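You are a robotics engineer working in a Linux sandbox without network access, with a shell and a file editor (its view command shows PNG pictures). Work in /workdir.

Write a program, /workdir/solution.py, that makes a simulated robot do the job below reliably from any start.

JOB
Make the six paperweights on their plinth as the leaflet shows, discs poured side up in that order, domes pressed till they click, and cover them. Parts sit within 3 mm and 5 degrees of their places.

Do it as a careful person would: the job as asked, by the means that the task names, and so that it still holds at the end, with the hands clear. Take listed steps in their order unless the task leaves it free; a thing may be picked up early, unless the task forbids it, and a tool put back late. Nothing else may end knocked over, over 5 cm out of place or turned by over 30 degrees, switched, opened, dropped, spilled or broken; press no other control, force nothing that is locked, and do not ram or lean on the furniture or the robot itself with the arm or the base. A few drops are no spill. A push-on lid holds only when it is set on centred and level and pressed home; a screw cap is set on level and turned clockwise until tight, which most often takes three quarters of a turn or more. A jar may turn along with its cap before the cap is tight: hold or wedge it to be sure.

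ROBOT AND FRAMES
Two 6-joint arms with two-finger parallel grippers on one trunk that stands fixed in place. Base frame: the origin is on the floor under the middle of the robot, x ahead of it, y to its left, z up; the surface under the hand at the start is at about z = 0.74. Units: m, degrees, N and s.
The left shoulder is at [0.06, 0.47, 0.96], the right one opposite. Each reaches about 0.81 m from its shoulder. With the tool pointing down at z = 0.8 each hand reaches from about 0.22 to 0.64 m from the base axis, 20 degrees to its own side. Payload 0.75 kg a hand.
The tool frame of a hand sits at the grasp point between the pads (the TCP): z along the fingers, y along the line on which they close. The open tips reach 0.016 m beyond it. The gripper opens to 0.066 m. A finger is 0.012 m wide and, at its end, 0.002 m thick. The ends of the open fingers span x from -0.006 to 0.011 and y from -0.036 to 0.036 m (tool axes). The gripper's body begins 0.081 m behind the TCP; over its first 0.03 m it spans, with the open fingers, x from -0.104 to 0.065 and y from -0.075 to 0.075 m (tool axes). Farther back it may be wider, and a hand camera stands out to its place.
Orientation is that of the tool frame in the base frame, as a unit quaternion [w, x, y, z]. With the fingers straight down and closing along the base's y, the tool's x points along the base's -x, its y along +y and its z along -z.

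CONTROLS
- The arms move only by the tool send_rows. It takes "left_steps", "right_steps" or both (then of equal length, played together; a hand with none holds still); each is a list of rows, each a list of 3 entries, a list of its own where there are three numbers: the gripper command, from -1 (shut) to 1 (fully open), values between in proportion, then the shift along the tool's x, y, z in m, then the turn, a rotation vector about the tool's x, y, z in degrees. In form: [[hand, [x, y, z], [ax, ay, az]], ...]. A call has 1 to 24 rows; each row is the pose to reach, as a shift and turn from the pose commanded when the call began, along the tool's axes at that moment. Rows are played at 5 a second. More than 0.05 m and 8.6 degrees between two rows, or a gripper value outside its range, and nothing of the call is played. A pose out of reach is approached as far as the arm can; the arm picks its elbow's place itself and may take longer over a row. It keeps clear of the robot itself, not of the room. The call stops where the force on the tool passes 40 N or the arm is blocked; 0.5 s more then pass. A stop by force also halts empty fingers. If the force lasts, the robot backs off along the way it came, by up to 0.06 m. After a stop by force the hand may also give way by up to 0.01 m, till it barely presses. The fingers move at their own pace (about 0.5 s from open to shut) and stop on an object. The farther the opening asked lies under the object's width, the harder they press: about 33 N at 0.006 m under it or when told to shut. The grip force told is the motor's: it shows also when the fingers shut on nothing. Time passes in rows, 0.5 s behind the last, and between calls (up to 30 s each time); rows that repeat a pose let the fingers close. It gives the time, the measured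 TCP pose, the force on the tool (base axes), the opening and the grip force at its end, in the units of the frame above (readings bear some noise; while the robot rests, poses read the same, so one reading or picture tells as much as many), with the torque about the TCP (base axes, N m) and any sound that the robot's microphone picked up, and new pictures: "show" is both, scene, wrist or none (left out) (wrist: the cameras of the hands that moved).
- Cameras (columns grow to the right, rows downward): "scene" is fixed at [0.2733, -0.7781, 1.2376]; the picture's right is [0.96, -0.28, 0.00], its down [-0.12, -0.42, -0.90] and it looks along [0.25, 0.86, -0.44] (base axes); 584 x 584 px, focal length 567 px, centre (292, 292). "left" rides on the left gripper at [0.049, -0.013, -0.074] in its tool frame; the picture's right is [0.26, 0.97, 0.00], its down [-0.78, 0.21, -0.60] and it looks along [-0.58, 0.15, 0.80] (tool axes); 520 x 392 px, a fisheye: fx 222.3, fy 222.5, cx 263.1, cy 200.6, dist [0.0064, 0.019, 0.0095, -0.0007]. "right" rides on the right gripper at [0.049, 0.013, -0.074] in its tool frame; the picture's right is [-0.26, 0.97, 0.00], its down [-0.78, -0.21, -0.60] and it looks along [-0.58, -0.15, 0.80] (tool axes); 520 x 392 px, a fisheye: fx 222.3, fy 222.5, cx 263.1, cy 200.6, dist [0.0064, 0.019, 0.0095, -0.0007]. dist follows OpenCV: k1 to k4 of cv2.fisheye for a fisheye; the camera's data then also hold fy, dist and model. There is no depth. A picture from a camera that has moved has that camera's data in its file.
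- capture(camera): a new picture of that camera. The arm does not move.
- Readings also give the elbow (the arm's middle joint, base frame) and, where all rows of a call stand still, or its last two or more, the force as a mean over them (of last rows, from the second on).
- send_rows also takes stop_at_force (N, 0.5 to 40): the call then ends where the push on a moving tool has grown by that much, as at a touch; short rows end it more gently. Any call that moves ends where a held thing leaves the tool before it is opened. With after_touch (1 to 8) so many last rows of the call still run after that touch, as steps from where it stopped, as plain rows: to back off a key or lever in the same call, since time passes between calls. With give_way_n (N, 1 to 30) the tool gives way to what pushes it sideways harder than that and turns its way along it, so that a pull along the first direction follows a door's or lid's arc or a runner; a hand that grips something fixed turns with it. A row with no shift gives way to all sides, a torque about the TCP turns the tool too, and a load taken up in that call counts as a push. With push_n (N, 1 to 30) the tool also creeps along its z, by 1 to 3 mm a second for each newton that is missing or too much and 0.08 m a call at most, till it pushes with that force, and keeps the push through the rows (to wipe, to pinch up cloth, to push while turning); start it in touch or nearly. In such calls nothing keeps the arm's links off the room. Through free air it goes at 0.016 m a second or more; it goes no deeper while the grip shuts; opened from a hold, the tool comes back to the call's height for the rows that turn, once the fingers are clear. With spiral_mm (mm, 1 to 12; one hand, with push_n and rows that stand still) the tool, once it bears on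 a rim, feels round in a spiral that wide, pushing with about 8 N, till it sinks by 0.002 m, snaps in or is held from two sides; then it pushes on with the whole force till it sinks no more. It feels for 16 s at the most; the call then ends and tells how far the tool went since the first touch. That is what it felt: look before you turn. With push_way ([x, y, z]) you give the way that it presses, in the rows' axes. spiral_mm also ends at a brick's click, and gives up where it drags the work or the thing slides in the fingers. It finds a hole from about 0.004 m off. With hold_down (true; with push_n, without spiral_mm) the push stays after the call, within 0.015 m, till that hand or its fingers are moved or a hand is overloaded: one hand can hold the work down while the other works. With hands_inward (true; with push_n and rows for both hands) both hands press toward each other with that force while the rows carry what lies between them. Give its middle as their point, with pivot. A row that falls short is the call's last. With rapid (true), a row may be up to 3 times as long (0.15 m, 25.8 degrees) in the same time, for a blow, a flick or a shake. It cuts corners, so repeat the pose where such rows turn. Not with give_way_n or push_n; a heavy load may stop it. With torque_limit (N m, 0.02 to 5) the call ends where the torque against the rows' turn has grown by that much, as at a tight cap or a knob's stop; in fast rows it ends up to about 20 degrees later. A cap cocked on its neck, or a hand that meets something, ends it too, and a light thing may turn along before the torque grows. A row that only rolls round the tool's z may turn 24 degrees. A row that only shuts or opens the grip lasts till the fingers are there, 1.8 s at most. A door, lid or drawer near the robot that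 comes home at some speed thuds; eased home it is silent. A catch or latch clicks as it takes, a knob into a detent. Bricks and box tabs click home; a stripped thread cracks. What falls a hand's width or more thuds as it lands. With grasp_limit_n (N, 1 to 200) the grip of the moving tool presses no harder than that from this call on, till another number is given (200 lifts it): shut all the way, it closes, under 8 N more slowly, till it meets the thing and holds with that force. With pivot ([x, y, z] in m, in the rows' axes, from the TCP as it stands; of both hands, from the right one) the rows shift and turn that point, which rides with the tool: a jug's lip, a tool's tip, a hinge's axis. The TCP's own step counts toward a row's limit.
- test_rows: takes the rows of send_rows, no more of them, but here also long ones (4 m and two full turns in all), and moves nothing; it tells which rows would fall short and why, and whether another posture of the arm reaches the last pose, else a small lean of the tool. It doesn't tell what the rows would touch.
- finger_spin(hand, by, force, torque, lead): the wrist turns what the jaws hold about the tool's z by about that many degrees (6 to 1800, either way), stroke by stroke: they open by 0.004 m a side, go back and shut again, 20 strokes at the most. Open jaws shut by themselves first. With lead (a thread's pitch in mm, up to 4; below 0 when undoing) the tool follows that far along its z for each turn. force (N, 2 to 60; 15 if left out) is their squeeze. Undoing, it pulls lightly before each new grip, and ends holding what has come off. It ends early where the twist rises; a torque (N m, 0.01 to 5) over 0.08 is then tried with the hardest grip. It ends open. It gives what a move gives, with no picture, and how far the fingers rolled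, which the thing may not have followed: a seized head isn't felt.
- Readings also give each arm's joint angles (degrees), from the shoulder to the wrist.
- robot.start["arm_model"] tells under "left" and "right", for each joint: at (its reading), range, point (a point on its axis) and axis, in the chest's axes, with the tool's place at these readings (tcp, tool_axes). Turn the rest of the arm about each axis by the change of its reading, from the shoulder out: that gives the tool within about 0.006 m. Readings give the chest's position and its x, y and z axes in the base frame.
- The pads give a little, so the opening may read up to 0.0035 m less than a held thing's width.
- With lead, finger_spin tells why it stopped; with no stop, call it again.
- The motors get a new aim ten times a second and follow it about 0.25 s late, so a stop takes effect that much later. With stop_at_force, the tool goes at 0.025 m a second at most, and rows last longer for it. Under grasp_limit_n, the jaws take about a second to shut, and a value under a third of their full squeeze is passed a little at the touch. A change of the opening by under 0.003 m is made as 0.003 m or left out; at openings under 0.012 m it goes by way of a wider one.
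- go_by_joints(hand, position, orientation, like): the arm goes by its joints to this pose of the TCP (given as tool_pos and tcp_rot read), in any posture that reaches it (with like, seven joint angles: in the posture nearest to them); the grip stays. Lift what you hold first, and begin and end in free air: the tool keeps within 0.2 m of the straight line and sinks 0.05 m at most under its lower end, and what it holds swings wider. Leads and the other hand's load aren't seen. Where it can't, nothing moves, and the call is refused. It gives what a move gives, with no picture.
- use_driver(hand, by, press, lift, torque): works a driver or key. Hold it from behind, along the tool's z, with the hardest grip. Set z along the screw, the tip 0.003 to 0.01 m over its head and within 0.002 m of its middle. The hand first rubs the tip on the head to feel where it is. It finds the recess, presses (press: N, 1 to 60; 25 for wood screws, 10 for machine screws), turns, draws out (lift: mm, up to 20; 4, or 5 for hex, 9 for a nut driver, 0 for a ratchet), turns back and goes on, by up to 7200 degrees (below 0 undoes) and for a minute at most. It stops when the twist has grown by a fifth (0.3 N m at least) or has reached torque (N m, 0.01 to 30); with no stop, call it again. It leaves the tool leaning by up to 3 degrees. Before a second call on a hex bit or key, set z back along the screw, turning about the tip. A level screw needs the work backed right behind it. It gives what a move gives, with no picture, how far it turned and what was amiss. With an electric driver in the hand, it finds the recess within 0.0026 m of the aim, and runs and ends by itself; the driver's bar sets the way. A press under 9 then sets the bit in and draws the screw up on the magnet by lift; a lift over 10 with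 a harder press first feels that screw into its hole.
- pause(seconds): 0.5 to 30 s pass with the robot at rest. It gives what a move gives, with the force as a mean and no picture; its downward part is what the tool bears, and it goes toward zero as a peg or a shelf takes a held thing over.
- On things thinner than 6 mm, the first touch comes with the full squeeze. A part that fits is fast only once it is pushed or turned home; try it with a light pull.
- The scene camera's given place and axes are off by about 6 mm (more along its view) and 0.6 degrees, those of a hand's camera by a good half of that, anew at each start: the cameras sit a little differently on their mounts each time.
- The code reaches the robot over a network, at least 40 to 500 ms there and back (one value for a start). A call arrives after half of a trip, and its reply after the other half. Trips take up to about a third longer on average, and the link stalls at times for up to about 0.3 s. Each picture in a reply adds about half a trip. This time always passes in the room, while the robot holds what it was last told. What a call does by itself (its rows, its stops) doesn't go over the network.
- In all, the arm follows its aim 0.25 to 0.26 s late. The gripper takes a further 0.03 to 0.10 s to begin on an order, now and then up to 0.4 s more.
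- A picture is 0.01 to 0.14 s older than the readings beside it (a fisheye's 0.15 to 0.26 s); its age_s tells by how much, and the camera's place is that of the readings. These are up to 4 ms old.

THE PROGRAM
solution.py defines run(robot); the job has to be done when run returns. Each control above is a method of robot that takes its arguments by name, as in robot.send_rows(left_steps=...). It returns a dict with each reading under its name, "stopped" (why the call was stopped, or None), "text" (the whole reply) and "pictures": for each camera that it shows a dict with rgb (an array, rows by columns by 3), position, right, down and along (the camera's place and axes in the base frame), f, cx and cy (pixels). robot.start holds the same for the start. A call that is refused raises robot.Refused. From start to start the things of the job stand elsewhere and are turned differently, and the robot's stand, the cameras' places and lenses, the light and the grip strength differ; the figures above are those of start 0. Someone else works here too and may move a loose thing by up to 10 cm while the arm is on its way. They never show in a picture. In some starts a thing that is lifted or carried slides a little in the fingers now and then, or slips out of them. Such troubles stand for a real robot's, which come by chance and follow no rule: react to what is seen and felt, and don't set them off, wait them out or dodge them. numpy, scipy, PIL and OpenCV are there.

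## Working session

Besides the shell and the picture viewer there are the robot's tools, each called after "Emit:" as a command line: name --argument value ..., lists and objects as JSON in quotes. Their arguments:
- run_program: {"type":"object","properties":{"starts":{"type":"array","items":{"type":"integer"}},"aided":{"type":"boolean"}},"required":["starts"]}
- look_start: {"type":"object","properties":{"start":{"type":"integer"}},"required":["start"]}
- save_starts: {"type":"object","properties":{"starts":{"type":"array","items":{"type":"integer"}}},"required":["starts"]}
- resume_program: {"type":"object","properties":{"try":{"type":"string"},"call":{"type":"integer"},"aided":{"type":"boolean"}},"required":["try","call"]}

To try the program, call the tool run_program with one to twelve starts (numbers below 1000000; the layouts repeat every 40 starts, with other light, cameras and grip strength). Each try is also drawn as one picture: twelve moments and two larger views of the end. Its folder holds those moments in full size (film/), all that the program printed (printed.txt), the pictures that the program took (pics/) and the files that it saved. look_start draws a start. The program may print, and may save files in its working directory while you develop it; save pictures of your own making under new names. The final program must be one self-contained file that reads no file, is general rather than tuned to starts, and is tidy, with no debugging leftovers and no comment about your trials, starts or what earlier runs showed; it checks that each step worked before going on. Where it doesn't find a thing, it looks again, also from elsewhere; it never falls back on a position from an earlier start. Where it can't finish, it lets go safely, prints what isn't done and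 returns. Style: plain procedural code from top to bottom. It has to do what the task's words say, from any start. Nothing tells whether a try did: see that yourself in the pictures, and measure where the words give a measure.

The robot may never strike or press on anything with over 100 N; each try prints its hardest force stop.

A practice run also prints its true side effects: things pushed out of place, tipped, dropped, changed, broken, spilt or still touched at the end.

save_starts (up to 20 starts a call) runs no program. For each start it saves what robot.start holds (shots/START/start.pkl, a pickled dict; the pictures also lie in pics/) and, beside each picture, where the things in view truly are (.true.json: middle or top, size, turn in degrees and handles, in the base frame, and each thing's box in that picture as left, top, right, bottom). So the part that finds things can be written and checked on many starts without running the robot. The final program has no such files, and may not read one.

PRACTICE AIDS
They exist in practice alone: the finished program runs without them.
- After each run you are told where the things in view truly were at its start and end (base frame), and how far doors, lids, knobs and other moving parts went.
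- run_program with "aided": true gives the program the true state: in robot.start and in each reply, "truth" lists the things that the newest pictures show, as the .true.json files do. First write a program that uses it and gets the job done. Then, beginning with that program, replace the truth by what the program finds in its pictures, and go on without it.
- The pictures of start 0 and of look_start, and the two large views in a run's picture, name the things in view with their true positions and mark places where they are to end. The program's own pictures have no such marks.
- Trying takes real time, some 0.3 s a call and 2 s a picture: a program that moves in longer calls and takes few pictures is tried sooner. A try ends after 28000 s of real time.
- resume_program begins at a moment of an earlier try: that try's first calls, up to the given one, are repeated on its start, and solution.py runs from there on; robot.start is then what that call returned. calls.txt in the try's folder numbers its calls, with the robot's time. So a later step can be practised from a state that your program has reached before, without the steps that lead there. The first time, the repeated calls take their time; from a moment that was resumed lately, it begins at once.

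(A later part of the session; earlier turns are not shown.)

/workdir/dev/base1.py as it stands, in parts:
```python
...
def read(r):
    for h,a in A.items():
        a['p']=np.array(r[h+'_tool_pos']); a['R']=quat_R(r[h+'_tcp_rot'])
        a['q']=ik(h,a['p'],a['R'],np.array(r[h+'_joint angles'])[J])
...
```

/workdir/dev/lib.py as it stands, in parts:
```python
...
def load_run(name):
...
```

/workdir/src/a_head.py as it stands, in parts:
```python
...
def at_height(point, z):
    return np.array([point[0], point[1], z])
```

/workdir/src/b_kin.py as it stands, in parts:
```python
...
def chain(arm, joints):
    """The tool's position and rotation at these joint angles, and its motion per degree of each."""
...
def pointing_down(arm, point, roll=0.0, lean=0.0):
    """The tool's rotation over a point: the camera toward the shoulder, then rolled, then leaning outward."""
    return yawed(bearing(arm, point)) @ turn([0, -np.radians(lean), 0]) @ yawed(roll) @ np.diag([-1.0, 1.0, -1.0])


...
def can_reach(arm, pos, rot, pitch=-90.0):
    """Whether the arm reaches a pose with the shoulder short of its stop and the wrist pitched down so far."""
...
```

```bash
cd /workdir; cat src/c_vision.py src/d_plinth.py
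```

```text
# ---------------------------------------------------------------- pictures

def make_view(arm, picture):
    """A picture with the best known place of its camera."""
    pos, rot = tool_pose(arm)
    view = dict(image=cv2.GaussianBlur(picture['rgb'].astype(np.float32), (0, 0), 0.6),
                focal=np.array([picture['f'], picture['fy']]), centre=np.array([picture['cx'], picture['cy']]),
                lens=np.r_[picture['dist'][::-1], 1.0], joints=arm['joints'].copy(), opening=arm['opening'],
                tool_pos=pos, tool_rot=rot, pos=pos + rot @ arm['eye'], rot=rot @ arm['eye_axes'])
    view['free'] = free_pixels(view)
    view['glare'] = cv2.erode((view['image'].min(2) > 238).astype(np.uint8), np.ones((3, 3), np.uint8))
    return view


def project(view, points):
    local = (points - view['pos']) @ view['rot']
    off_axis = np.hypot(local[..., 0], local[..., 1]) + 1e-9
    angle = np.minimum(np.arctan2(off_axis, local[..., 2]), 1.5)
    scale = angle * np.polyval(view['lens'], angle ** 2) / off_axis
    return local[..., :2] * scale[..., None] * view['focal'] + view['centre']


def sample(image, pixels, mode=cv2.INTER_LINEAR):
    grid = pixels.astype(np.float32)
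    return cv2.remap(image, grid if grid.ndim == 3 else grid[None], None, mode)


def is_free(view, points):
    return sample(view['free'], project(view, points), cv2.INTER_NEAREST).reshape(points.shape[:-1]) > 0


def free_pixels(view):
    """The mask of the pixels that show the room: within the lens's circle and past the fingers."""
    free = np.zeros(view['image'].shape[:2], np.uint8)
    cv2.circle(free, tuple(int(c) for c in view['centre']), 240, 1, -1)
    free[:4] = free[-4:] = 0
    for side in (-1, 1):
        corners = (FINGER_OUTLINE * MM + [0, view['opening'] / 2, 0]) * [1, side, 1]
        outline = np.concatenate([np.linspace(a, b, 8) for a, b in zip(corners, np.roll(corners, -1, 0))])
        pixels = project(view, outline @ view['tool_rot'].T + view['tool_pos']).round().astype(np.int32)
        cv2.fillPoly(free, [pixels], 0)
        cv2.polylines(free, [pixels], True, 0, 7)
    return free


def top_view(view, centre, half, z, step=MM):
    """The picture laid onto the level z: colours, what is seen of it, and each cell's place."""
    x, y = np.meshgrid(*[c + np.arange(-h, h, step) for c, h in zip(centre, half)], indexing='ij')
    cells = np.stack([x, y, np.full_like(x, z)], -1)
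    return sample(view['image'], project(view, cells)), is_free(view, cells), cells


# An edge model has a row for each point: its place, the edge's direction, and 1 if the picture is
# brighter to the left of that direction as seen from above, -1 if darker, 0 if it may be either.

def line_edges(a, b, count, sign=0):
    a, b = np.asarray(a, float), np.asarray(b, float)
    points = a + (np.arange(count)[:, None] + 0.5) / count * (b - a)
    return np.c_[points, np.tile(unit(b - a), (count, 1)), np.full(count, sign)]


def circle_edges(radius, z, count, sign=0, centre=(0.0, 0.0)):
    angle = (np.arange(count) + 0.5) * 2 * np.pi / count
    c, s, none = np.cos(angle), np.sin(angle), np.zeros(count)
    return np.stack([centre[0] + radius * c, centre[1] + radius * s, none + z, -s, c, none, none + sign], 1)


def box_edges(half, z, counts, sign=0):
    corners = [np.r_[half * way, z] for way in ((-1, -1), (1, -1), (1, 1), (-1, 1))]
    return np.vstack([line_edges(corners[i], corners[(i + 1) % 4], counts[i % 2], sign) for i in range(4)])


def edge_evidence(view, image, points, tangents, signs, reach, faint):
    """For each point, how much the picture looks like its edge at each quarter pixel across it."""
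    pixels = project(view, points)
    along = unit(project(view, points + tangents * 0.1 * MM) - pixels)
    across = np.stack([along[:, 1], -along[:, 0]], 1)
    steps = np.arange(-4 * reach - 3, 4 * reach + 4) / 4
    grid = pixels[:, None] + steps[:, None] * across[:, None]
    strip = sum(sample(image, grid + k * along[:, None], cv2.INTER_CUBIC) for k in (-1, 0, 1)) / 3
    slope = (strip[:, 6:] - strip[:, :-6]).reshape(len(points), len(steps) - 6, -1) / 1.5
    slope = np.where(signs[:, None] == 0, np.sqrt((slope ** 2).mean(2)), np.maximum(0, slope.mean(2) * signs[:, None]))
    crest = ndimage.maximum_filter1d(slope, 13, axis=1) + 1e-6
    evidence = slope / (slope + faint) * (slope / crest) ** 3
    evidence[:, [0, -1]] = 0
    return pixels, across, evidence


def best_shift(evidence, gain, start, tries):
    """The change of the parameters, in standard deviations, that lays the most points on edges."""
    random = np.random.default_rng(0)
    weights, axes = np.linalg.eigh(gain.T @ gain / len(gain))
    rows = np.arange(len(gain)) * evidence.shape[1]
    middle, last = evidence.shape[1] // 2, evidence.shape[1] - 1
    best = np.zeros((1, gain.shape[1]))
    for stride, blur in ((middle / 10, 1.0), (1.5, 0.7), (0.8, 0.4), (0.4, 0.25), (0.2, 0.25), (0.07, 0.25)):
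        table = ndimage.gaussian_filter1d(evidence, 4 * blur, axis=1).ravel()
        width = 1 / np.sqrt(np.maximum(weights, 0) / stride ** 2 + 1 / min(1.2, stride) ** 2)
        count = tries if len(best) == 1 else tries // 4
        trial = best[np.arange(count) % len(best)] + random.standard_normal((count, len(width))) * width @ axes.T
        trial = np.vstack([best, trial])
        index = np.clip(trial @ (4 * gain.T) + (middle + 0.5), 0, last).astype(np.int32)
        score = 0.5 * table[index + rows].sum(1) - 0.5 * ((trial + start) ** 2).sum(1)
        best = trial[np.argsort(-score)[:30]]
    return best[0]


def fit_edges(view, model, pos, rot, spread, image=None, faint=4.0, tries=4000, masked=True):
    """Move an edge model till it lies on the picture's edges.

    model(pos, rot) gives the edges that can be seen at that pose. The rows of spread are the ways in
    which the pose may be off (turn and shift, base axes), each by one standard deviation.
    Gives the pose, how well its edges show (0 to 1), and how many of its points were in view.
    """
    image = view['image'] if image is None else image
    state = np.zeros(len(spread))
    found = dict(pos=pos, rot=rot, quality=0.0, count=0)
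    for most in (40, 6, 3):
        edges = model(found['pos'], found['rot'])
        arms, tangents = edges[:, :3] @ found['rot'].T, edges[:, 3:6] @ found['rot'].T
        keep = is_free(view, arms + found['pos']) if masked and len(edges) else np.ones(len(edges), bool)
        if keep.sum() < 12:
            return dict(found, quality=0.0, count=0)
        points, arms = arms[keep] + found['pos'], arms[keep]
        moves = np.cross(spread[:, None, :3], arms) + spread[:, None, 3:]
        slides = (project(view, points + 0.01 * moves) - project(view, points)) * 100
        reach = int(np.clip(2.5 * np.sqrt((slides ** 2).sum((0, 2)).mean()) + 2, 3, most))
        pixels, across, evidence = edge_evidence(view, image, points, tangents[keep], edges[keep, 6], reach, faint)
        gain = (slides * across).sum(2).T
        shift = best_shift(evidence, gain, state, tries if most > 6 else min(tries, 2400))
        state = state + shift
        index = np.clip(4 * (gain @ shift + reach) + 0.5, 0, 8 * reach).astype(int)
        change = state @ spread
        telling = sample(view['glare'], pixels + across * (gain @ shift)[:, None], cv2.INTER_NEAREST)[0] == 0
        found = dict(pos=pos + change[3:], rot=turn(change[:3]) @ rot, count=int(telling.sum()),
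                     quality=float(evidence[np.arange(len(points)), index] @ telling / max(telling.sum(), 1)))
    found['edges'] = edges[keep]  #DBG
    return found


def spread_of(turns, shifts, axes=np.eye(3)):
    """The spread of a pose from its errors about (degrees) and along (mm) the given axes."""
    rows = [np.r_[np.radians(t) * axis, 0, 0, 0] for t, axis in zip(turns, axes.T) if t]
    return np.array(rows + [np.r_[0, 0, 0, s * MM * axis] for s, axis in zip(shifts, axes.T) if s])


# ---------------------------------------------------------------- edge models

def crosses_cylinder(points, eye, radius, low, high):
    """Whether the lines from the points to the eye pass through an upright cylinder about the origin."""
    way = eye - points
    rise = np.maximum(way[:, 2], 1e-6)
    first, last = np.maximum((low - points[:, 2]) / rise, 0), np.minimum((high - points[:, 2]) / rise, 1)
    nearest = -(points[:, :2] * way[:, :2]).sum(1) / ((way[:, :2] ** 2).sum(1) + 1e-12)
    closest = points[:, :2] + np.clip(nearest, first, last)[:, None] * way[:, :2]
    return (last > first) & (np.linalg.norm(closest, axis=1) < radius)


def in_sight(view, points, others):
    """Which points are not hidden by the given parts."""
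    clear = np.ones(len(points), bool)
    for other in others:
        for radius, low, high in np.array(SHAPES[other['kind']]['hull']) * MM:
            clear &= ~crosses_cylinder((points - other['pos']) @ other['rot'], (view['pos'] - other['pos']) @ other['rot'],
                                       radius + 0.6 * MM, low, high + 0.3 * MM)
    return clear


def part_edges(kind, eye, count=44):
    """The circles and flanks of a round part that face an eye, all from the middle of its underside."""
    shape = SHAPES[kind]
    edges = [circle_edges(r * MM, z * MM, count) for r, z in shape['circles']]
    for radius, low, high in np.array(shape['solids']) * MM:
        if np.hypot(*eye[:2]) > 1.5 * radius:
            for way in (-1, 1):
                angle = np.arctan2(eye[1], eye[0]) + way * np.arccos(radius / np.hypot(*eye[:2]))
                x, y = radius * np.cos(angle), radius * np.sin(angle)
                edges.append(line_edges([x, y, low], [x, y, high], count // 14))
    edges = np.vstack(edges)
    points, hidden = edges[:, :3], np.zeros(len(edges), bool)
    for radius, low, high in np.array(shape['solids']) * MM:
        hidden |= crosses_cylinder(points, eye, radius - 0.03 * MM, low, high - 0.03 * MM)
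    if 'bore' in shape:
        mouth = points + (eye - points) * ((high - points[:, 2]) / (eye[2] - points[:, 2]))[:, None]
        inside = np.hypot(*points[:, :2].T) < (shape['bore'] + 0.1) * MM
        hidden[inside] = np.hypot(*mouth[inside, :2].T) > (shape['bore'] + 0.01) * MM
    return edges[~hidden]


def fit_part(view, kind, pos, rot, spread, others=(), above=-1.0, tries=6000, masked=True):
    """Fit a round part, less what other parts hide and what lies under a height on it."""
    def model(place, axes):
        edges = part_edges(kind, (view['pos'] - place) @ axes)
        return edges[in_sight(view, edges[:, :3] @ axes.T + place, others) & (edges[:, 2] > above)]
    return dict(fit_edges(view, model, pos, rot, spread, faint=4.0, tries=tries, masked=masked), kind=kind)


def slot_centre(colour):
    return np.r_[PLACES[colour], 0] * MM


def parts_on(pos, rot, made):
    """The parts that stand on the plinth; made holds, by colour, each one's kind and its foot on the plinth."""
    return [dict(kind=kind, colour=colour, pos=pos + rot @ foot, rot=rot)
            for colour, stack in made.items() for kind, foot in stack.items()]


def fit_plinth(view, pos, rot, spread, made, others=()):
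    """Fit the plate's edge, the rims of the recesses and the settings or domes that stand in them."""
    flat = np.vstack([box_edges(PLATE_HALF, 0, (44, 30), 1)]
                     + [circle_edges(RECESS_RADIUS, 0, 24, -1, slot_centre(c)) for c in PLACES if c not in made])

    def model(place, axes):
        standing = parts_on(place, axes, made)
        edges = [flat[in_sight(view, flat[:, :3] @ axes.T + place, standing)]]
        for colour, stack in made.items():
            kind = 'dome' if 'dome' in stack else 'filled' if 'disc' in stack else 'setting'
            foot = stack.get('dome', stack['setting'])
            own = part_edges(kind, (view['pos'] - place) @ axes - foot, 20) + np.r_[foot, 0, 0, 0, 0]
            around = [part for part in standing if part['colour'] != colour]
            edges.append(own[in_sight(view, own[:, :3] @ axes.T + place, around) & (own[:, 2] > 0)])
        edges = np.vstack(edges)
        return edges[in_sight(view, edges[:, :3] @ axes.T + place, others)]
    return fit_edges(view, model, pos, rot, spread, view['image'].min(2), faint=5.0, tries=16000)


# ---------------------------------------------------------------- finding the plinth

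def sight_axes(view, point):
    """Axes whose z runs from the camera to a point."""
    along = unit(point - view['pos'])
    across = unit(np.cross(view['rot'][:, 1], along))
    return np.stack([across, np.cross(along, across), along], 1)


def facing(rot, yaw):
    """Of the two turns in which the plinth looks the same, the one nearer to a yaw."""
    return rot if abs(wrapped(yaw_of(rot) - yaw)) <= 90 else rot @ yawed(180)


def search_plinth(view, last_yaw, made):
    """Look all over the table's middle for a bright plate with a darker border; gives the best fit, or None."""
    step = 3 * MM
    colours, seen, cells = top_view(view, (0.46, 0.02), (0.32, 0.3), PLATE_Z, step)
    pale, seen = colours.min(2) * seen, seen.astype(np.float32)
    grid = np.stack(np.meshgrid(*[np.arange(-48, 49) * step] * 2, indexing='ij'), -1)
    guesses = []
    for yaw in range(0, 180, 5):
        beyond = (np.abs(grid @ yawed(yaw)[:2, :2]) - PLATE_HALF).max(2)
        means = []
        for zone in ((beyond < -4 * MM) & (beyond > -25 * MM), (beyond > 3 * MM) & (beyond < 14 * MM)):
            kernel = zone.astype(np.float32) / zone.sum()
            share = cv2.filter2D(seen, -1, kernel, borderType=cv2.BORDER_CONSTANT)
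            means.append(cv2.filter2D(pale, -1, kernel, borderType=cv2.BORDER_CONSTANT) / (share + 1e-3))
        score = (means[0] - means[1]) * np.minimum(share, 0.7)
        spot = np.unravel_index(score.argmax(), score.shape)
        guesses.append((score[spot], yaw, cells[spot]))
    tried, fits = [], []
    for _, yaw, pos in sorted(guesses, key=lambda guess: -guess[0]):
        if len(tried) < 4 and all(flat_distance(pos, p) > 0.02 or abs(wrapped(yaw - y, 180)) > 12 for p, y in tried):
            tried.append((pos, yaw))
            spread = np.vstack([spread_of([4, 4, 4], [0, 0, 0]), spread_of([0, 0, 0], [5, 5, 16], sight_axes(view, pos))])
            fits.append(fit_plinth(view, pos, facing(yawed(yaw), last_yaw), spread, made))
    best = max(fits, key=lambda fit: fit['quality'] * np.sqrt(fit['count']))
    note('search', [(f['quality'], f['count']) for f in fits])  #DBG
    return best if best['quality'] > 0.4 and best['count'] > 90 else None


# ---------------------------------------------------------------- calibration

def calibrate_eye(arm, views):
    """Find where the camera sits on the hand, from the outline of the open fingers."""
    corners = FINGER_OUTLINE[:4] * MM + [0, views[0]['opening'] / 2, 0]
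    edges = np.vstack([line_edges(corners[i] * [1, side, 1], corners[i + 1] * [1, side, 1], count, side)
                       for side in (-1, 1) for i, count in enumerate((14, 8, 14))])
    view = views[0]
    fit = fit_edges(view, lambda pos, rot: edges, view['tool_pos'], view['tool_rot'],
                    spread_of([0.15, 0.15, 0.15], [3.5, 3.5, 3.5]), np.max([v['image'] for v in views], 0),
                    faint=10.0, tries=30000, masked=False)
    note('eye', arm['name'], fit['quality'], view['tool_rot'].T @ (fit['pos'] - view['tool_pos']) / MM)  #DBG
    if fit['quality'] > 0.45:
        arm['eye'] = view['tool_rot'].T @ (view['pos'] - fit['pos'])
    return fit['quality'] > 0.45


def record_sighting(arm, view, fit, stand):
    """Keep where the plate's corners lay for the camera; stand tells apart the plinth's places."""
    corners = np.array([[x * PLATE_HALF[0], y * PLATE_HALF[1], 0] for x in (-1, 1) for y in (-1, 1)]) * 0.7
    arm['sightings'].append(dict(joints=view['joints'], stand=stand, corners=corners,
                                 seen=(corners @ fit['rot'].T + fit['pos'] - view['pos']) @ view['rot'],
                                 pose=np.r_[fit['pos'][:2] / MM, yaw_of(fit['rot'])]))


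def calibrate_joints(arm):
    """Find the joints' errors that make all sightings agree on a level plate; gives its latest pose."""
    stands = {s['stand']: s['pose'] for s in arm['sightings']}

    def misses(x):
        poses = dict(zip(stands, x[5:].reshape(-1, 3)))
        out = [x[:5] / 3.0]
        for s in arm['sightings']:
            pos, rot, _ = chain(arm, s['joints'] + np.r_[0, x[:5]])
            plate = s['corners'] @ yawed(poses[s['stand']][2]).T + np.r_[poses[s['stand']][:2] * MM, PLATE_Z]
            out.append(((s['seen'] @ arm['eye_axes'].T + arm['eye']) @ rot.T + pos - plate).ravel() / (2 * MM))
        return np.concatenate(out)
    answer = least_squares(misses, np.r_[arm['errors'][1:], np.ravel(list(stands.values()))], loss='soft_l1')
    x = answer.x
    note('joints', arm['name'], x[:5], x[-3:], 'rms', np.sqrt((answer.fun[5:].reshape(-1, 12) ** 2).mean(1)) * 2)  #DBG
    arm['errors'] = np.r_[0, x[:5]]
    return np.r_[x[-3:-1] * MM, PLATE_Z], yawed(x[-1])
```

```bash
cd /workdir; cat src/e_parts.py dev/dbg.py dev/res.py dev/exp11.py dev/exp12.py dev/lib.py dev/build.py; ls runs
```

```text
# ---------------------------------------------------------------- finding the round parts

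def colours_at(view, fit, radius, z, near_side=False):
    """The colours on a circle of a fitted part, as far as they are in view."""
    ring = circle_edges(radius * MM, z * MM, 36)[:, :3] @ fit['rot'].T
    keep = is_free(view, ring + fit['pos'])
    if near_side:
        keep &= unit(at_height(view['pos'] - fit['pos'], 0)) @ ring.T > 0.3 * radius * MM
    return sample(view['image'], project(view, ring + fit['pos']))[0][keep]


def warmth(colours):
    """About 0 for steel, 0.4 for wood and 1 for brass."""
    return np.log((colours[..., 0] + 8) / (colours[..., 2] + 8))


def name_part(view, fit):
    """What a fitted round thing is, by its colours: a setting, a dome, a disc's colour, or None."""
    if fit['kind'] == 'disc':
        colours = np.vstack([colours_at(view, fit, r, 7) for r in (5, 9, 12.5)] + [colours_at(view, fit, 15, 4.5, True)])
        if len(colours) < 40:
            return None
        hue, saturation, _ = cv2.cvtColor(np.clip(colours[None], 0, 255) / 255, cv2.COLOR_RGB2HSV)[0].T
        vivid = saturation >= np.percentile(saturation, 70)
        mean = (saturation * np.exp(1j * np.radians(hue)))[vivid].mean()
        fit['tone'] = (np.degrees(np.angle(mean)) % 360, abs(mean))  #DBG
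        return min(HUES, key=lambda c: abs(wrapped(np.degrees(np.angle(mean)) - HUES[c]))) if abs(mean) > 0.2 else None
    ring = np.vstack([colours_at(view, fit, 20, 11.5), colours_at(view, fit, 21.3, 8, True)])
    middle = np.vstack([colours_at(view, fit, r, 15) for r in (7, 13)])
    if min(len(ring), len(middle)) < 16:
        return None
    fit['tone'] = (np.percentile(warmth(ring), 70), np.median(warmth(middle)))  #DBG
    if np.percentile(warmth(ring), 70) > 0.68:
        return 'dome'
    return 'setting' if np.median(warmth(middle)) < 0.27 else None


def round_spots(view, centre, half, kind):
    """The places in an area about which edges run in circles of a part's size, the clearest first."""
    step, (inner, outer) = 1.25 * MM, (13.5, 16.5) if kind == 'disc' else (15.5, 22)
    colours, seen, cells = top_view(view, centre, half, 0.759, step)
    colours = cv2.GaussianBlur(colours, (0, 0), 0.8)
    slope = cv2.Sobel(colours, -1, 0, 1) / 8 + 1j * cv2.Sobel(colours, -1, 1, 0) / 8
    doubled = (slope ** 2).mean(2) / ((np.abs(slope) ** 2).mean(2) + 6) * seen
    grid = np.add.outer(np.arange(-20, 21), 1j * np.arange(-20, 21)) * step / MM
    ring = (np.abs(grid) >= inner) & (np.abs(grid) <= outer)
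    kernel = ring * np.exp(2j * np.angle(grid)) / ring.sum()
    score = sum(cv2.filter2D(np.float32(part(doubled)), -1, np.float32(part(kernel))) for part in (np.real, np.imag))
    peaks = (score == ndimage.maximum_filter(score, 25)) & (score > 0.22)
    order = np.argsort(-score[peaks])[:20]
    return [at_height(cell, 0.753 if kind == 'disc' else 0.747) for cell in cells[peaks][order]]


def measure_part(view, kind, pos, doubt, tries=6000):
    """Fit and name a part, level if that explains the picture, or else tilted. Its place is least sure along doubt."""
    place = np.vstack([spread_of([0, 0, 0], [2.5, 2.5, 1.5]), np.r_[0, 0, 0, doubt]])
    level, tilted = [fit_part(view, kind, pos, np.eye(3), np.vstack([spread_of([tilt, tilt, 0], [0, 0, 0]), place]), tries=count)
                     for tilt, count in ((1, tries), (12, 2 * tries))]
    fit = tilted if tilted['quality'] > level['quality'] + 0.05 else level
    return dict(fit, name=name_part(view, fit), doubt=unit(fit['pos'] - view['pos']) * np.linalg.norm(doubt))


def tilt_of(rot):
    return float(np.degrees(np.arccos(np.clip(rot[2, 2], -1, 1))))


def is_clear(fit):
    """Whether a fit shows a part of its kind clearly enough to believe it."""
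    named = fit['name'] in HUES if fit['kind'] == 'disc' else fit['name'] == fit['kind']
    return named and fit['count'] > 30 and fit['quality'] > CLEAR[fit['kind']]


def find_parts(view, centre, half, kind):
    """The parts of a kind that a picture shows in an area, and the places of all round things there."""
    spots = round_spots(view, centre, half, kind)
    fits = [measure_part(view, kind, pos, 7 * MM * unit(pos - view['pos']), tries=3000) for pos in spots]
    DBG['cands'] = fits  #DBG
    return [fit for fit in fits if is_clear(fit)], [fit['pos'] for fit in fits if fit['name'] and fit['quality'] > 0.3]

import pickle, os, time
np.set_printoptions(precision=2, suppress=True, linewidth=220)
DBG = dict(log=open('log.txt', 'w'), views=open('views.pkl', 'wb'), n=0, call=0, truth=[], tag='')
def fmt(x):
    if isinstance(x, (float, np.floating)): return '%.3g' % x if abs(x) < 1 else '%.1f' % x
    if isinstance(x, (tuple, list)): return '(' + ' '.join(fmt(y) for y in x) + ')'
    if isinstance(x, np.ndarray) and x.ndim == 1: return '[' + ' '.join('%.2f' % y if abs(y) < 10 else '%.1f' % y for y in x) + ']'
    return str(x)
def note(*a): print('c%d v%d' % (DBG['call'], DBG['n'] - 1), *[fmt(x) for x in a], file=DBG['log'], flush=True)
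def trace(arm, reply):
    DBG['call'] += 1
    DBG['truth'] = reply.get('truth', DBG['truth'])
    extra = [l for l in reply['text'].split('\n') if not l.strip().startswith(('left', 'right', 'chest', 'clock', '(stops so far')) and l.strip() and 'picture' not in l and len(l) < 300]
    if reply['stopped'] or extra: note('REPLY', reply['stopped'], extra, reply[arm['name'] + '_contact_force'])
def keep_view(arm, view, picture, reply):
    if DBG.get('last') is picture: DBG['n'] -= 1
    DBG['last'] = picture
    light = {k: v for k, v in arm.items() if k not in ('first_view', 'sightings')}
    pic = dict(picture, rgb=cv2.imencode('.png', picture['rgb'])[1])
    pickle.dump(dict(n=DBG['n'], call=DBG['call'], arm=light, picture=pic, truth=reply.get('truth'), clock=reply.get('clock')), DBG['views']); DBG['views'].flush()
    DBG['n'] += 1
def keep(tag, **things):
    pickle.dump(dict(tag=tag, n=DBG['n'] - 1, **things), DBG['views']); DBG['views'].flush()
def load_state(name,call):
    with open('/workdir/runs/%s/views.pkl'%name,'rb') as f:
        while True:
            e=pickle.load(f)
            if e.get('tag')=='state' and e['call']==call: break
    DBG['arms']=e['arms']; DBG['call']=call
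    return e
def go_on(robot,name,call,todo):
    e=load_state(name,call); arms,job=e['arms'],e['job']
    for a in arms.values(): read_arm(a,robot.start)
    for kind,hand,colours in todo:
        for colour in colours:
            if kind not in job['made'].get(colour,{}): add_part(robot,arms[hand],job,kind,colour)
        park(robot,arms[hand])
    keep('state', arms=arms, job=job, kind='end', colour='', call=DBG['call'])
    return arms,job
def run(robot):
    arms=DBG['arms']={n:make_arm(robot.start,n) for n in ('left','right')}
    for n,a in arms.items(): a['first_view']=make_view(a,robot.start['pictures'][n])
    job=dict(stand=0,made={},vacant=[])
    bring_plinth(robot,arms,job)
    for kind,hand in (('setting','left'),('disc','right'),('dome','left')):
        for colour in list(PLACES)[:3]:
            add_part(robot,arms[hand],job,kind,colour)
        park(robot,arms[hand])
def run(robot):
    C=list(PLACES)[:3]
    go_on(robot,'012_start3',43,[('setting','left',C),('disc','right',C),('dome','left',C[:1])])
# offline loader: the program's sources as one namespace, and helpers to look at fits
import glob,pickle,json,sys,os,time
for _f in sorted(glob.glob('/workdir/src/*.py')): exec(compile(open(_f).read(),_f,'exec'))
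np.set_printoptions(precision=2,suppress=True,linewidth=200)
def old_run(name):
    return pickle.load(open(f'/workdir/runs/{name}/log.pkl','rb'))
def overlay(view,fits,S=3,box=None,text='',size=None):
    im=np.clip(view['image'],0,255).astype(np.uint8)
    px=[project(view,f['edges'][:,:3]@f['rot'].T+f['pos']) for f in fits if f and 'edges' in f]
    if box is None: box=(0,0,520,392)
    elif np.isscalar(box):
        c=((px[0].max(0)+px[0].min(0))/2).astype(int) if px else (260,196)
        x0=int(np.clip(c[0]-box,0,520-2*box)); y0=int(np.clip(c[1]-box,0,392-2*box)); box=(x0,y0,x0+2*box,y0+2*box)
    x0,y0,x1,y1=box
    im=cv2.resize(im[y0:y1,x0:x1],None,fx=S,fy=S,interpolation=cv2.INTER_CUBIC)
    for p,col in zip(px,[(255,0,0),(0,200,0),(0,80,255),(255,0,255),(0,255,255),(255,255,0)]*5):
        for u in (p-[x0,y0]+0.5)*S: cv2.circle(im,(int(u[0]),int(u[1])),1,col,-1)
    im=im[::-1,::-1].copy(); cv2.putText(im,str(text),(3,14),0,0.5,(0,255,255),1); return im
def sheet(ims,nc,out='/workdir/v/a.png'):
    h=max(i.shape[0] for i in ims); w=max(i.shape[1] for i in ims)
    ims=[np.pad(i,((0,h-i.shape[0]),(0,w-i.shape[1]),(0,0))) for i in ims]
    while len(ims)%nc: ims.append(ims[0]*0)
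    cv2.imwrite(out,np.vstack([np.hstack(ims[i:i+nc]) for i in range(0,len(ims),nc)])[:,:,::-1])
def note(*a): print(*a)
def keep(*a,**k): pass
def load_run(name):
    d=glob.glob(f'/workdir/runs/{name}*')[0]; V={}; K=[]
    with open(d+'/views.pkl','rb') as f:
        while True:
            try: e=pickle.load(f)
            except Exception: break
            if 'tag' in e: K.append(e)
            else: V[e['n']]=e
    return V,K
def get_view(e):
    v=make_view(e['arm'],dict(e['picture'],rgb=cv2.imdecode(e['picture']['rgb'],1))); v['truth']=e['truth']; v['arm']=e['arm']; return v
DBG={}
def sub(f,a,b):
    f='/workdir/src/'+f if not f.startswith('/') else f
    f=glob.glob(f+'*')[0]; s=open(f).read(); assert a in s,(f,a); open(f,'w').write(s.replace(a,b))
# build.py [final | extra files...]: src/*.py -> solution.py
import sys,glob,re
src=''.join(open(f).read() for f in sorted(glob.glob('/workdir/src/*.py')))
if sys.argv[1:]==['final']:
    src=''.join(l for l in src.splitlines(True) if '#DBG' not in l)
else:
    src+=open('/workdir/dev/dbg.py').read()+''.join(open(f).read() for f in sys.argv[1:])
src=re.sub(r'\n{4,}','\n\n\n',src).rstrip()+'\n'
compile(src,'solution.py','exec'); open('/workdir/solution.py','w').write(src); print(src.count('\n'),'lines')
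002_start1
003_start0
004_start5
004_start6
005_start5
006_start6
007_start6
008_start2
008_start9
009_start9
010_start9
011_start2
011_start3
012_start3
013_start3
014_start3
```

```bash
cd /workdir; cat > dev/an7.py <<'E'
exec(open('/workdir/dev/lib.py').read())
rows=[]
for name in ['011_start2','011_start3','012_start3','013_start3','014_start3']:
    V,K=load_run(name)
    arms={}
    for e in V.values(): arms[e['arm']['name']]=e['arm']
    for k in K:
        if k['tag']=='move' and k.get('free') and k['hand'] in arms:
            a=arms[k['hand']]; pos,rot,J=chain(a,k['joints'])
            rows.append((name,k['hand'],k['joints'],k['aim']-k['joints'],k['way'],k['run'],J[2]*180/np.pi,k['opening'],pos))
print(len(rows))
th=[0.1,0.4,0.6,0.6,0.5,0.6]
for j in range(6):
    for w in (1,-1):
        s=[r for r in rows if r[4][j]==w and r[5][j]>th[j] and abs(r[3][j])<3]
        if len(s)<8: continue
        y=np.array([r[3][j] for r in s]); x=np.array([r[6][j] for r in s])
        A=np.c_[np.ones(len(s)),x-x.mean()]
        c=np.linalg.lstsq(A,y,rcond=None)[0]
        out=[]
        for g in (0,.15,.3,.5,.8):
            est={}; err=[]
            for r,yy,xx in zip(s,y,A@c):
                key=(r[0][-1],r[1]); e=est.get(key,0); err.append(yy-xx-e); est[key]=e+g*np.clip(yy-xx-e,-.6,.6)
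            out.append(np.median(np.abs(err))*1.48)
        print(j,w,len(s),'mean %.2f sd %.2f lever %.2f slope %.2f'%(y.mean(),y.std(),x.mean(),c[1]),np.array(out))
a=arms['left']
print('wrist pitch by r, lean')
for r in (.33,.38,.42,.46,.5,.55,.6,.65,.7):
    p=at_height(a['base']+[r,0,0],.78)
    print(r,[next((q for q in range(89,-90,-1) if can_reach(a,p,pointing_down(a,p,0,l),q)),None) for l in (-10,0,10,15,20,25,30,35,40)])
E
python3 dev/an7.py
```

```text
452
0 1 173 mean 0.10 sd 0.14 lever 0.00 slope 0.00 [0.14 0.11 0.12 0.11 0.11]
0 -1 183 mean -0.15 sd 0.14 lever 0.00 slope 0.00 [0.1  0.11 0.1  0.11 0.12]
1 1 260 mean 0.36 sd 0.35 lever -0.53 slope 2.59 [0.23 0.21 0.22 0.24 0.28]
1 -1 167 mean -1.38 sd 0.41 lever -0.51 slope 4.69 [0.2  0.19 0.19 0.22 0.23]
2 1 66 mean 0.47 sd 0.49 lever -0.29 slope -0.49 [0.38 0.42 0.47 0.47 0.45]
2 -1 63 mean -0.21 sd 0.57 lever -0.31 slope -2.42 [0.5  0.46 0.52 0.49 0.67]
3 1 21 mean 0.49 sd 0.45 lever -0.00 slope 1.20 [0.26 0.28 0.3  0.35 0.38]
3 -1 15 mean -0.25 sd 0.76 lever 0.00 slope -7.49 [0.47 0.45 0.47 0.33 0.39]
4 1 168 mean 0.02 sd 0.36 lever -0.02 slope -5.33 [0.31 0.29 0.32 0.34 0.35]
4 -1 217 mean -0.35 sd 0.38 lever -0.02 slope -7.22 [0.29 0.3  0.33 0.36 0.38]
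5 1 31 mean 0.13 sd 0.47 lever -0.00 slope -22783.75 [0.33 0.32 0.41 0.41 0.34]
5 -1 41 mean -0.22 sd 0.30 lever -0.00 slope -6899.16 [0.24 0.19 0.2  0.28 0.31]Traceback (most recent call last):
  File "/workdir/dev/an7.py", line 27, in <module>
    a=arms['left']
      ~~~~^^^^^^^^
KeyError: 'left'
```

```bash
cd /workdir
cat > /tmp/p.py <<'E'
exec(open('/workdir/dev/lib.py').read())
V,K=load_run('013_start3'); a=[e['arm'] for e in V.values() if e['arm']['name']=='left'][-1]
print('wrist pitch by r, lean -10,0,10,15,20,25,30,35,40')
for r in (.33,.38,.42,.46,.5,.55,.6,.65,.7):
    p=at_height(a['base']+[r,0,0],.78)
    print(r,[next((q for q in range(89,-90,-1) if can_reach(a,p,pointing_down(a,p,0,l),q)),None) for l in (-10,0,10,15,20,25,30,35,40)])
E
python3 /tmp/p.py
```

```text
wrist pitch by r, lean -10,0,10,15,20,25,30,35,40
0.33 [48, 35, 21, 13, 6, -3, -11, -20, -30]
0.38 [54, 41, 26, 19, 11, 3, -5, -14, -23]
0.42 [60, 46, 31, 23, 15, 7, -1, -9, -18]
0.46 [66, 51, 36, 28, 20, 12, 4, -4, -13]
0.5 [73, 57, 41, 33, 25, 17, 9, 1, -7]
0.55 [86, 67, 49, 41, 33, 24, 16, 8, -1]
0.6 [None, None, 60, 50, 41, 33, 24, 15, 7]
0.65 [None, None, None, None, 54, 43, 34, 25, 16]
0.7 [None, None, None, None, None, None, None, 38, 27]
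```

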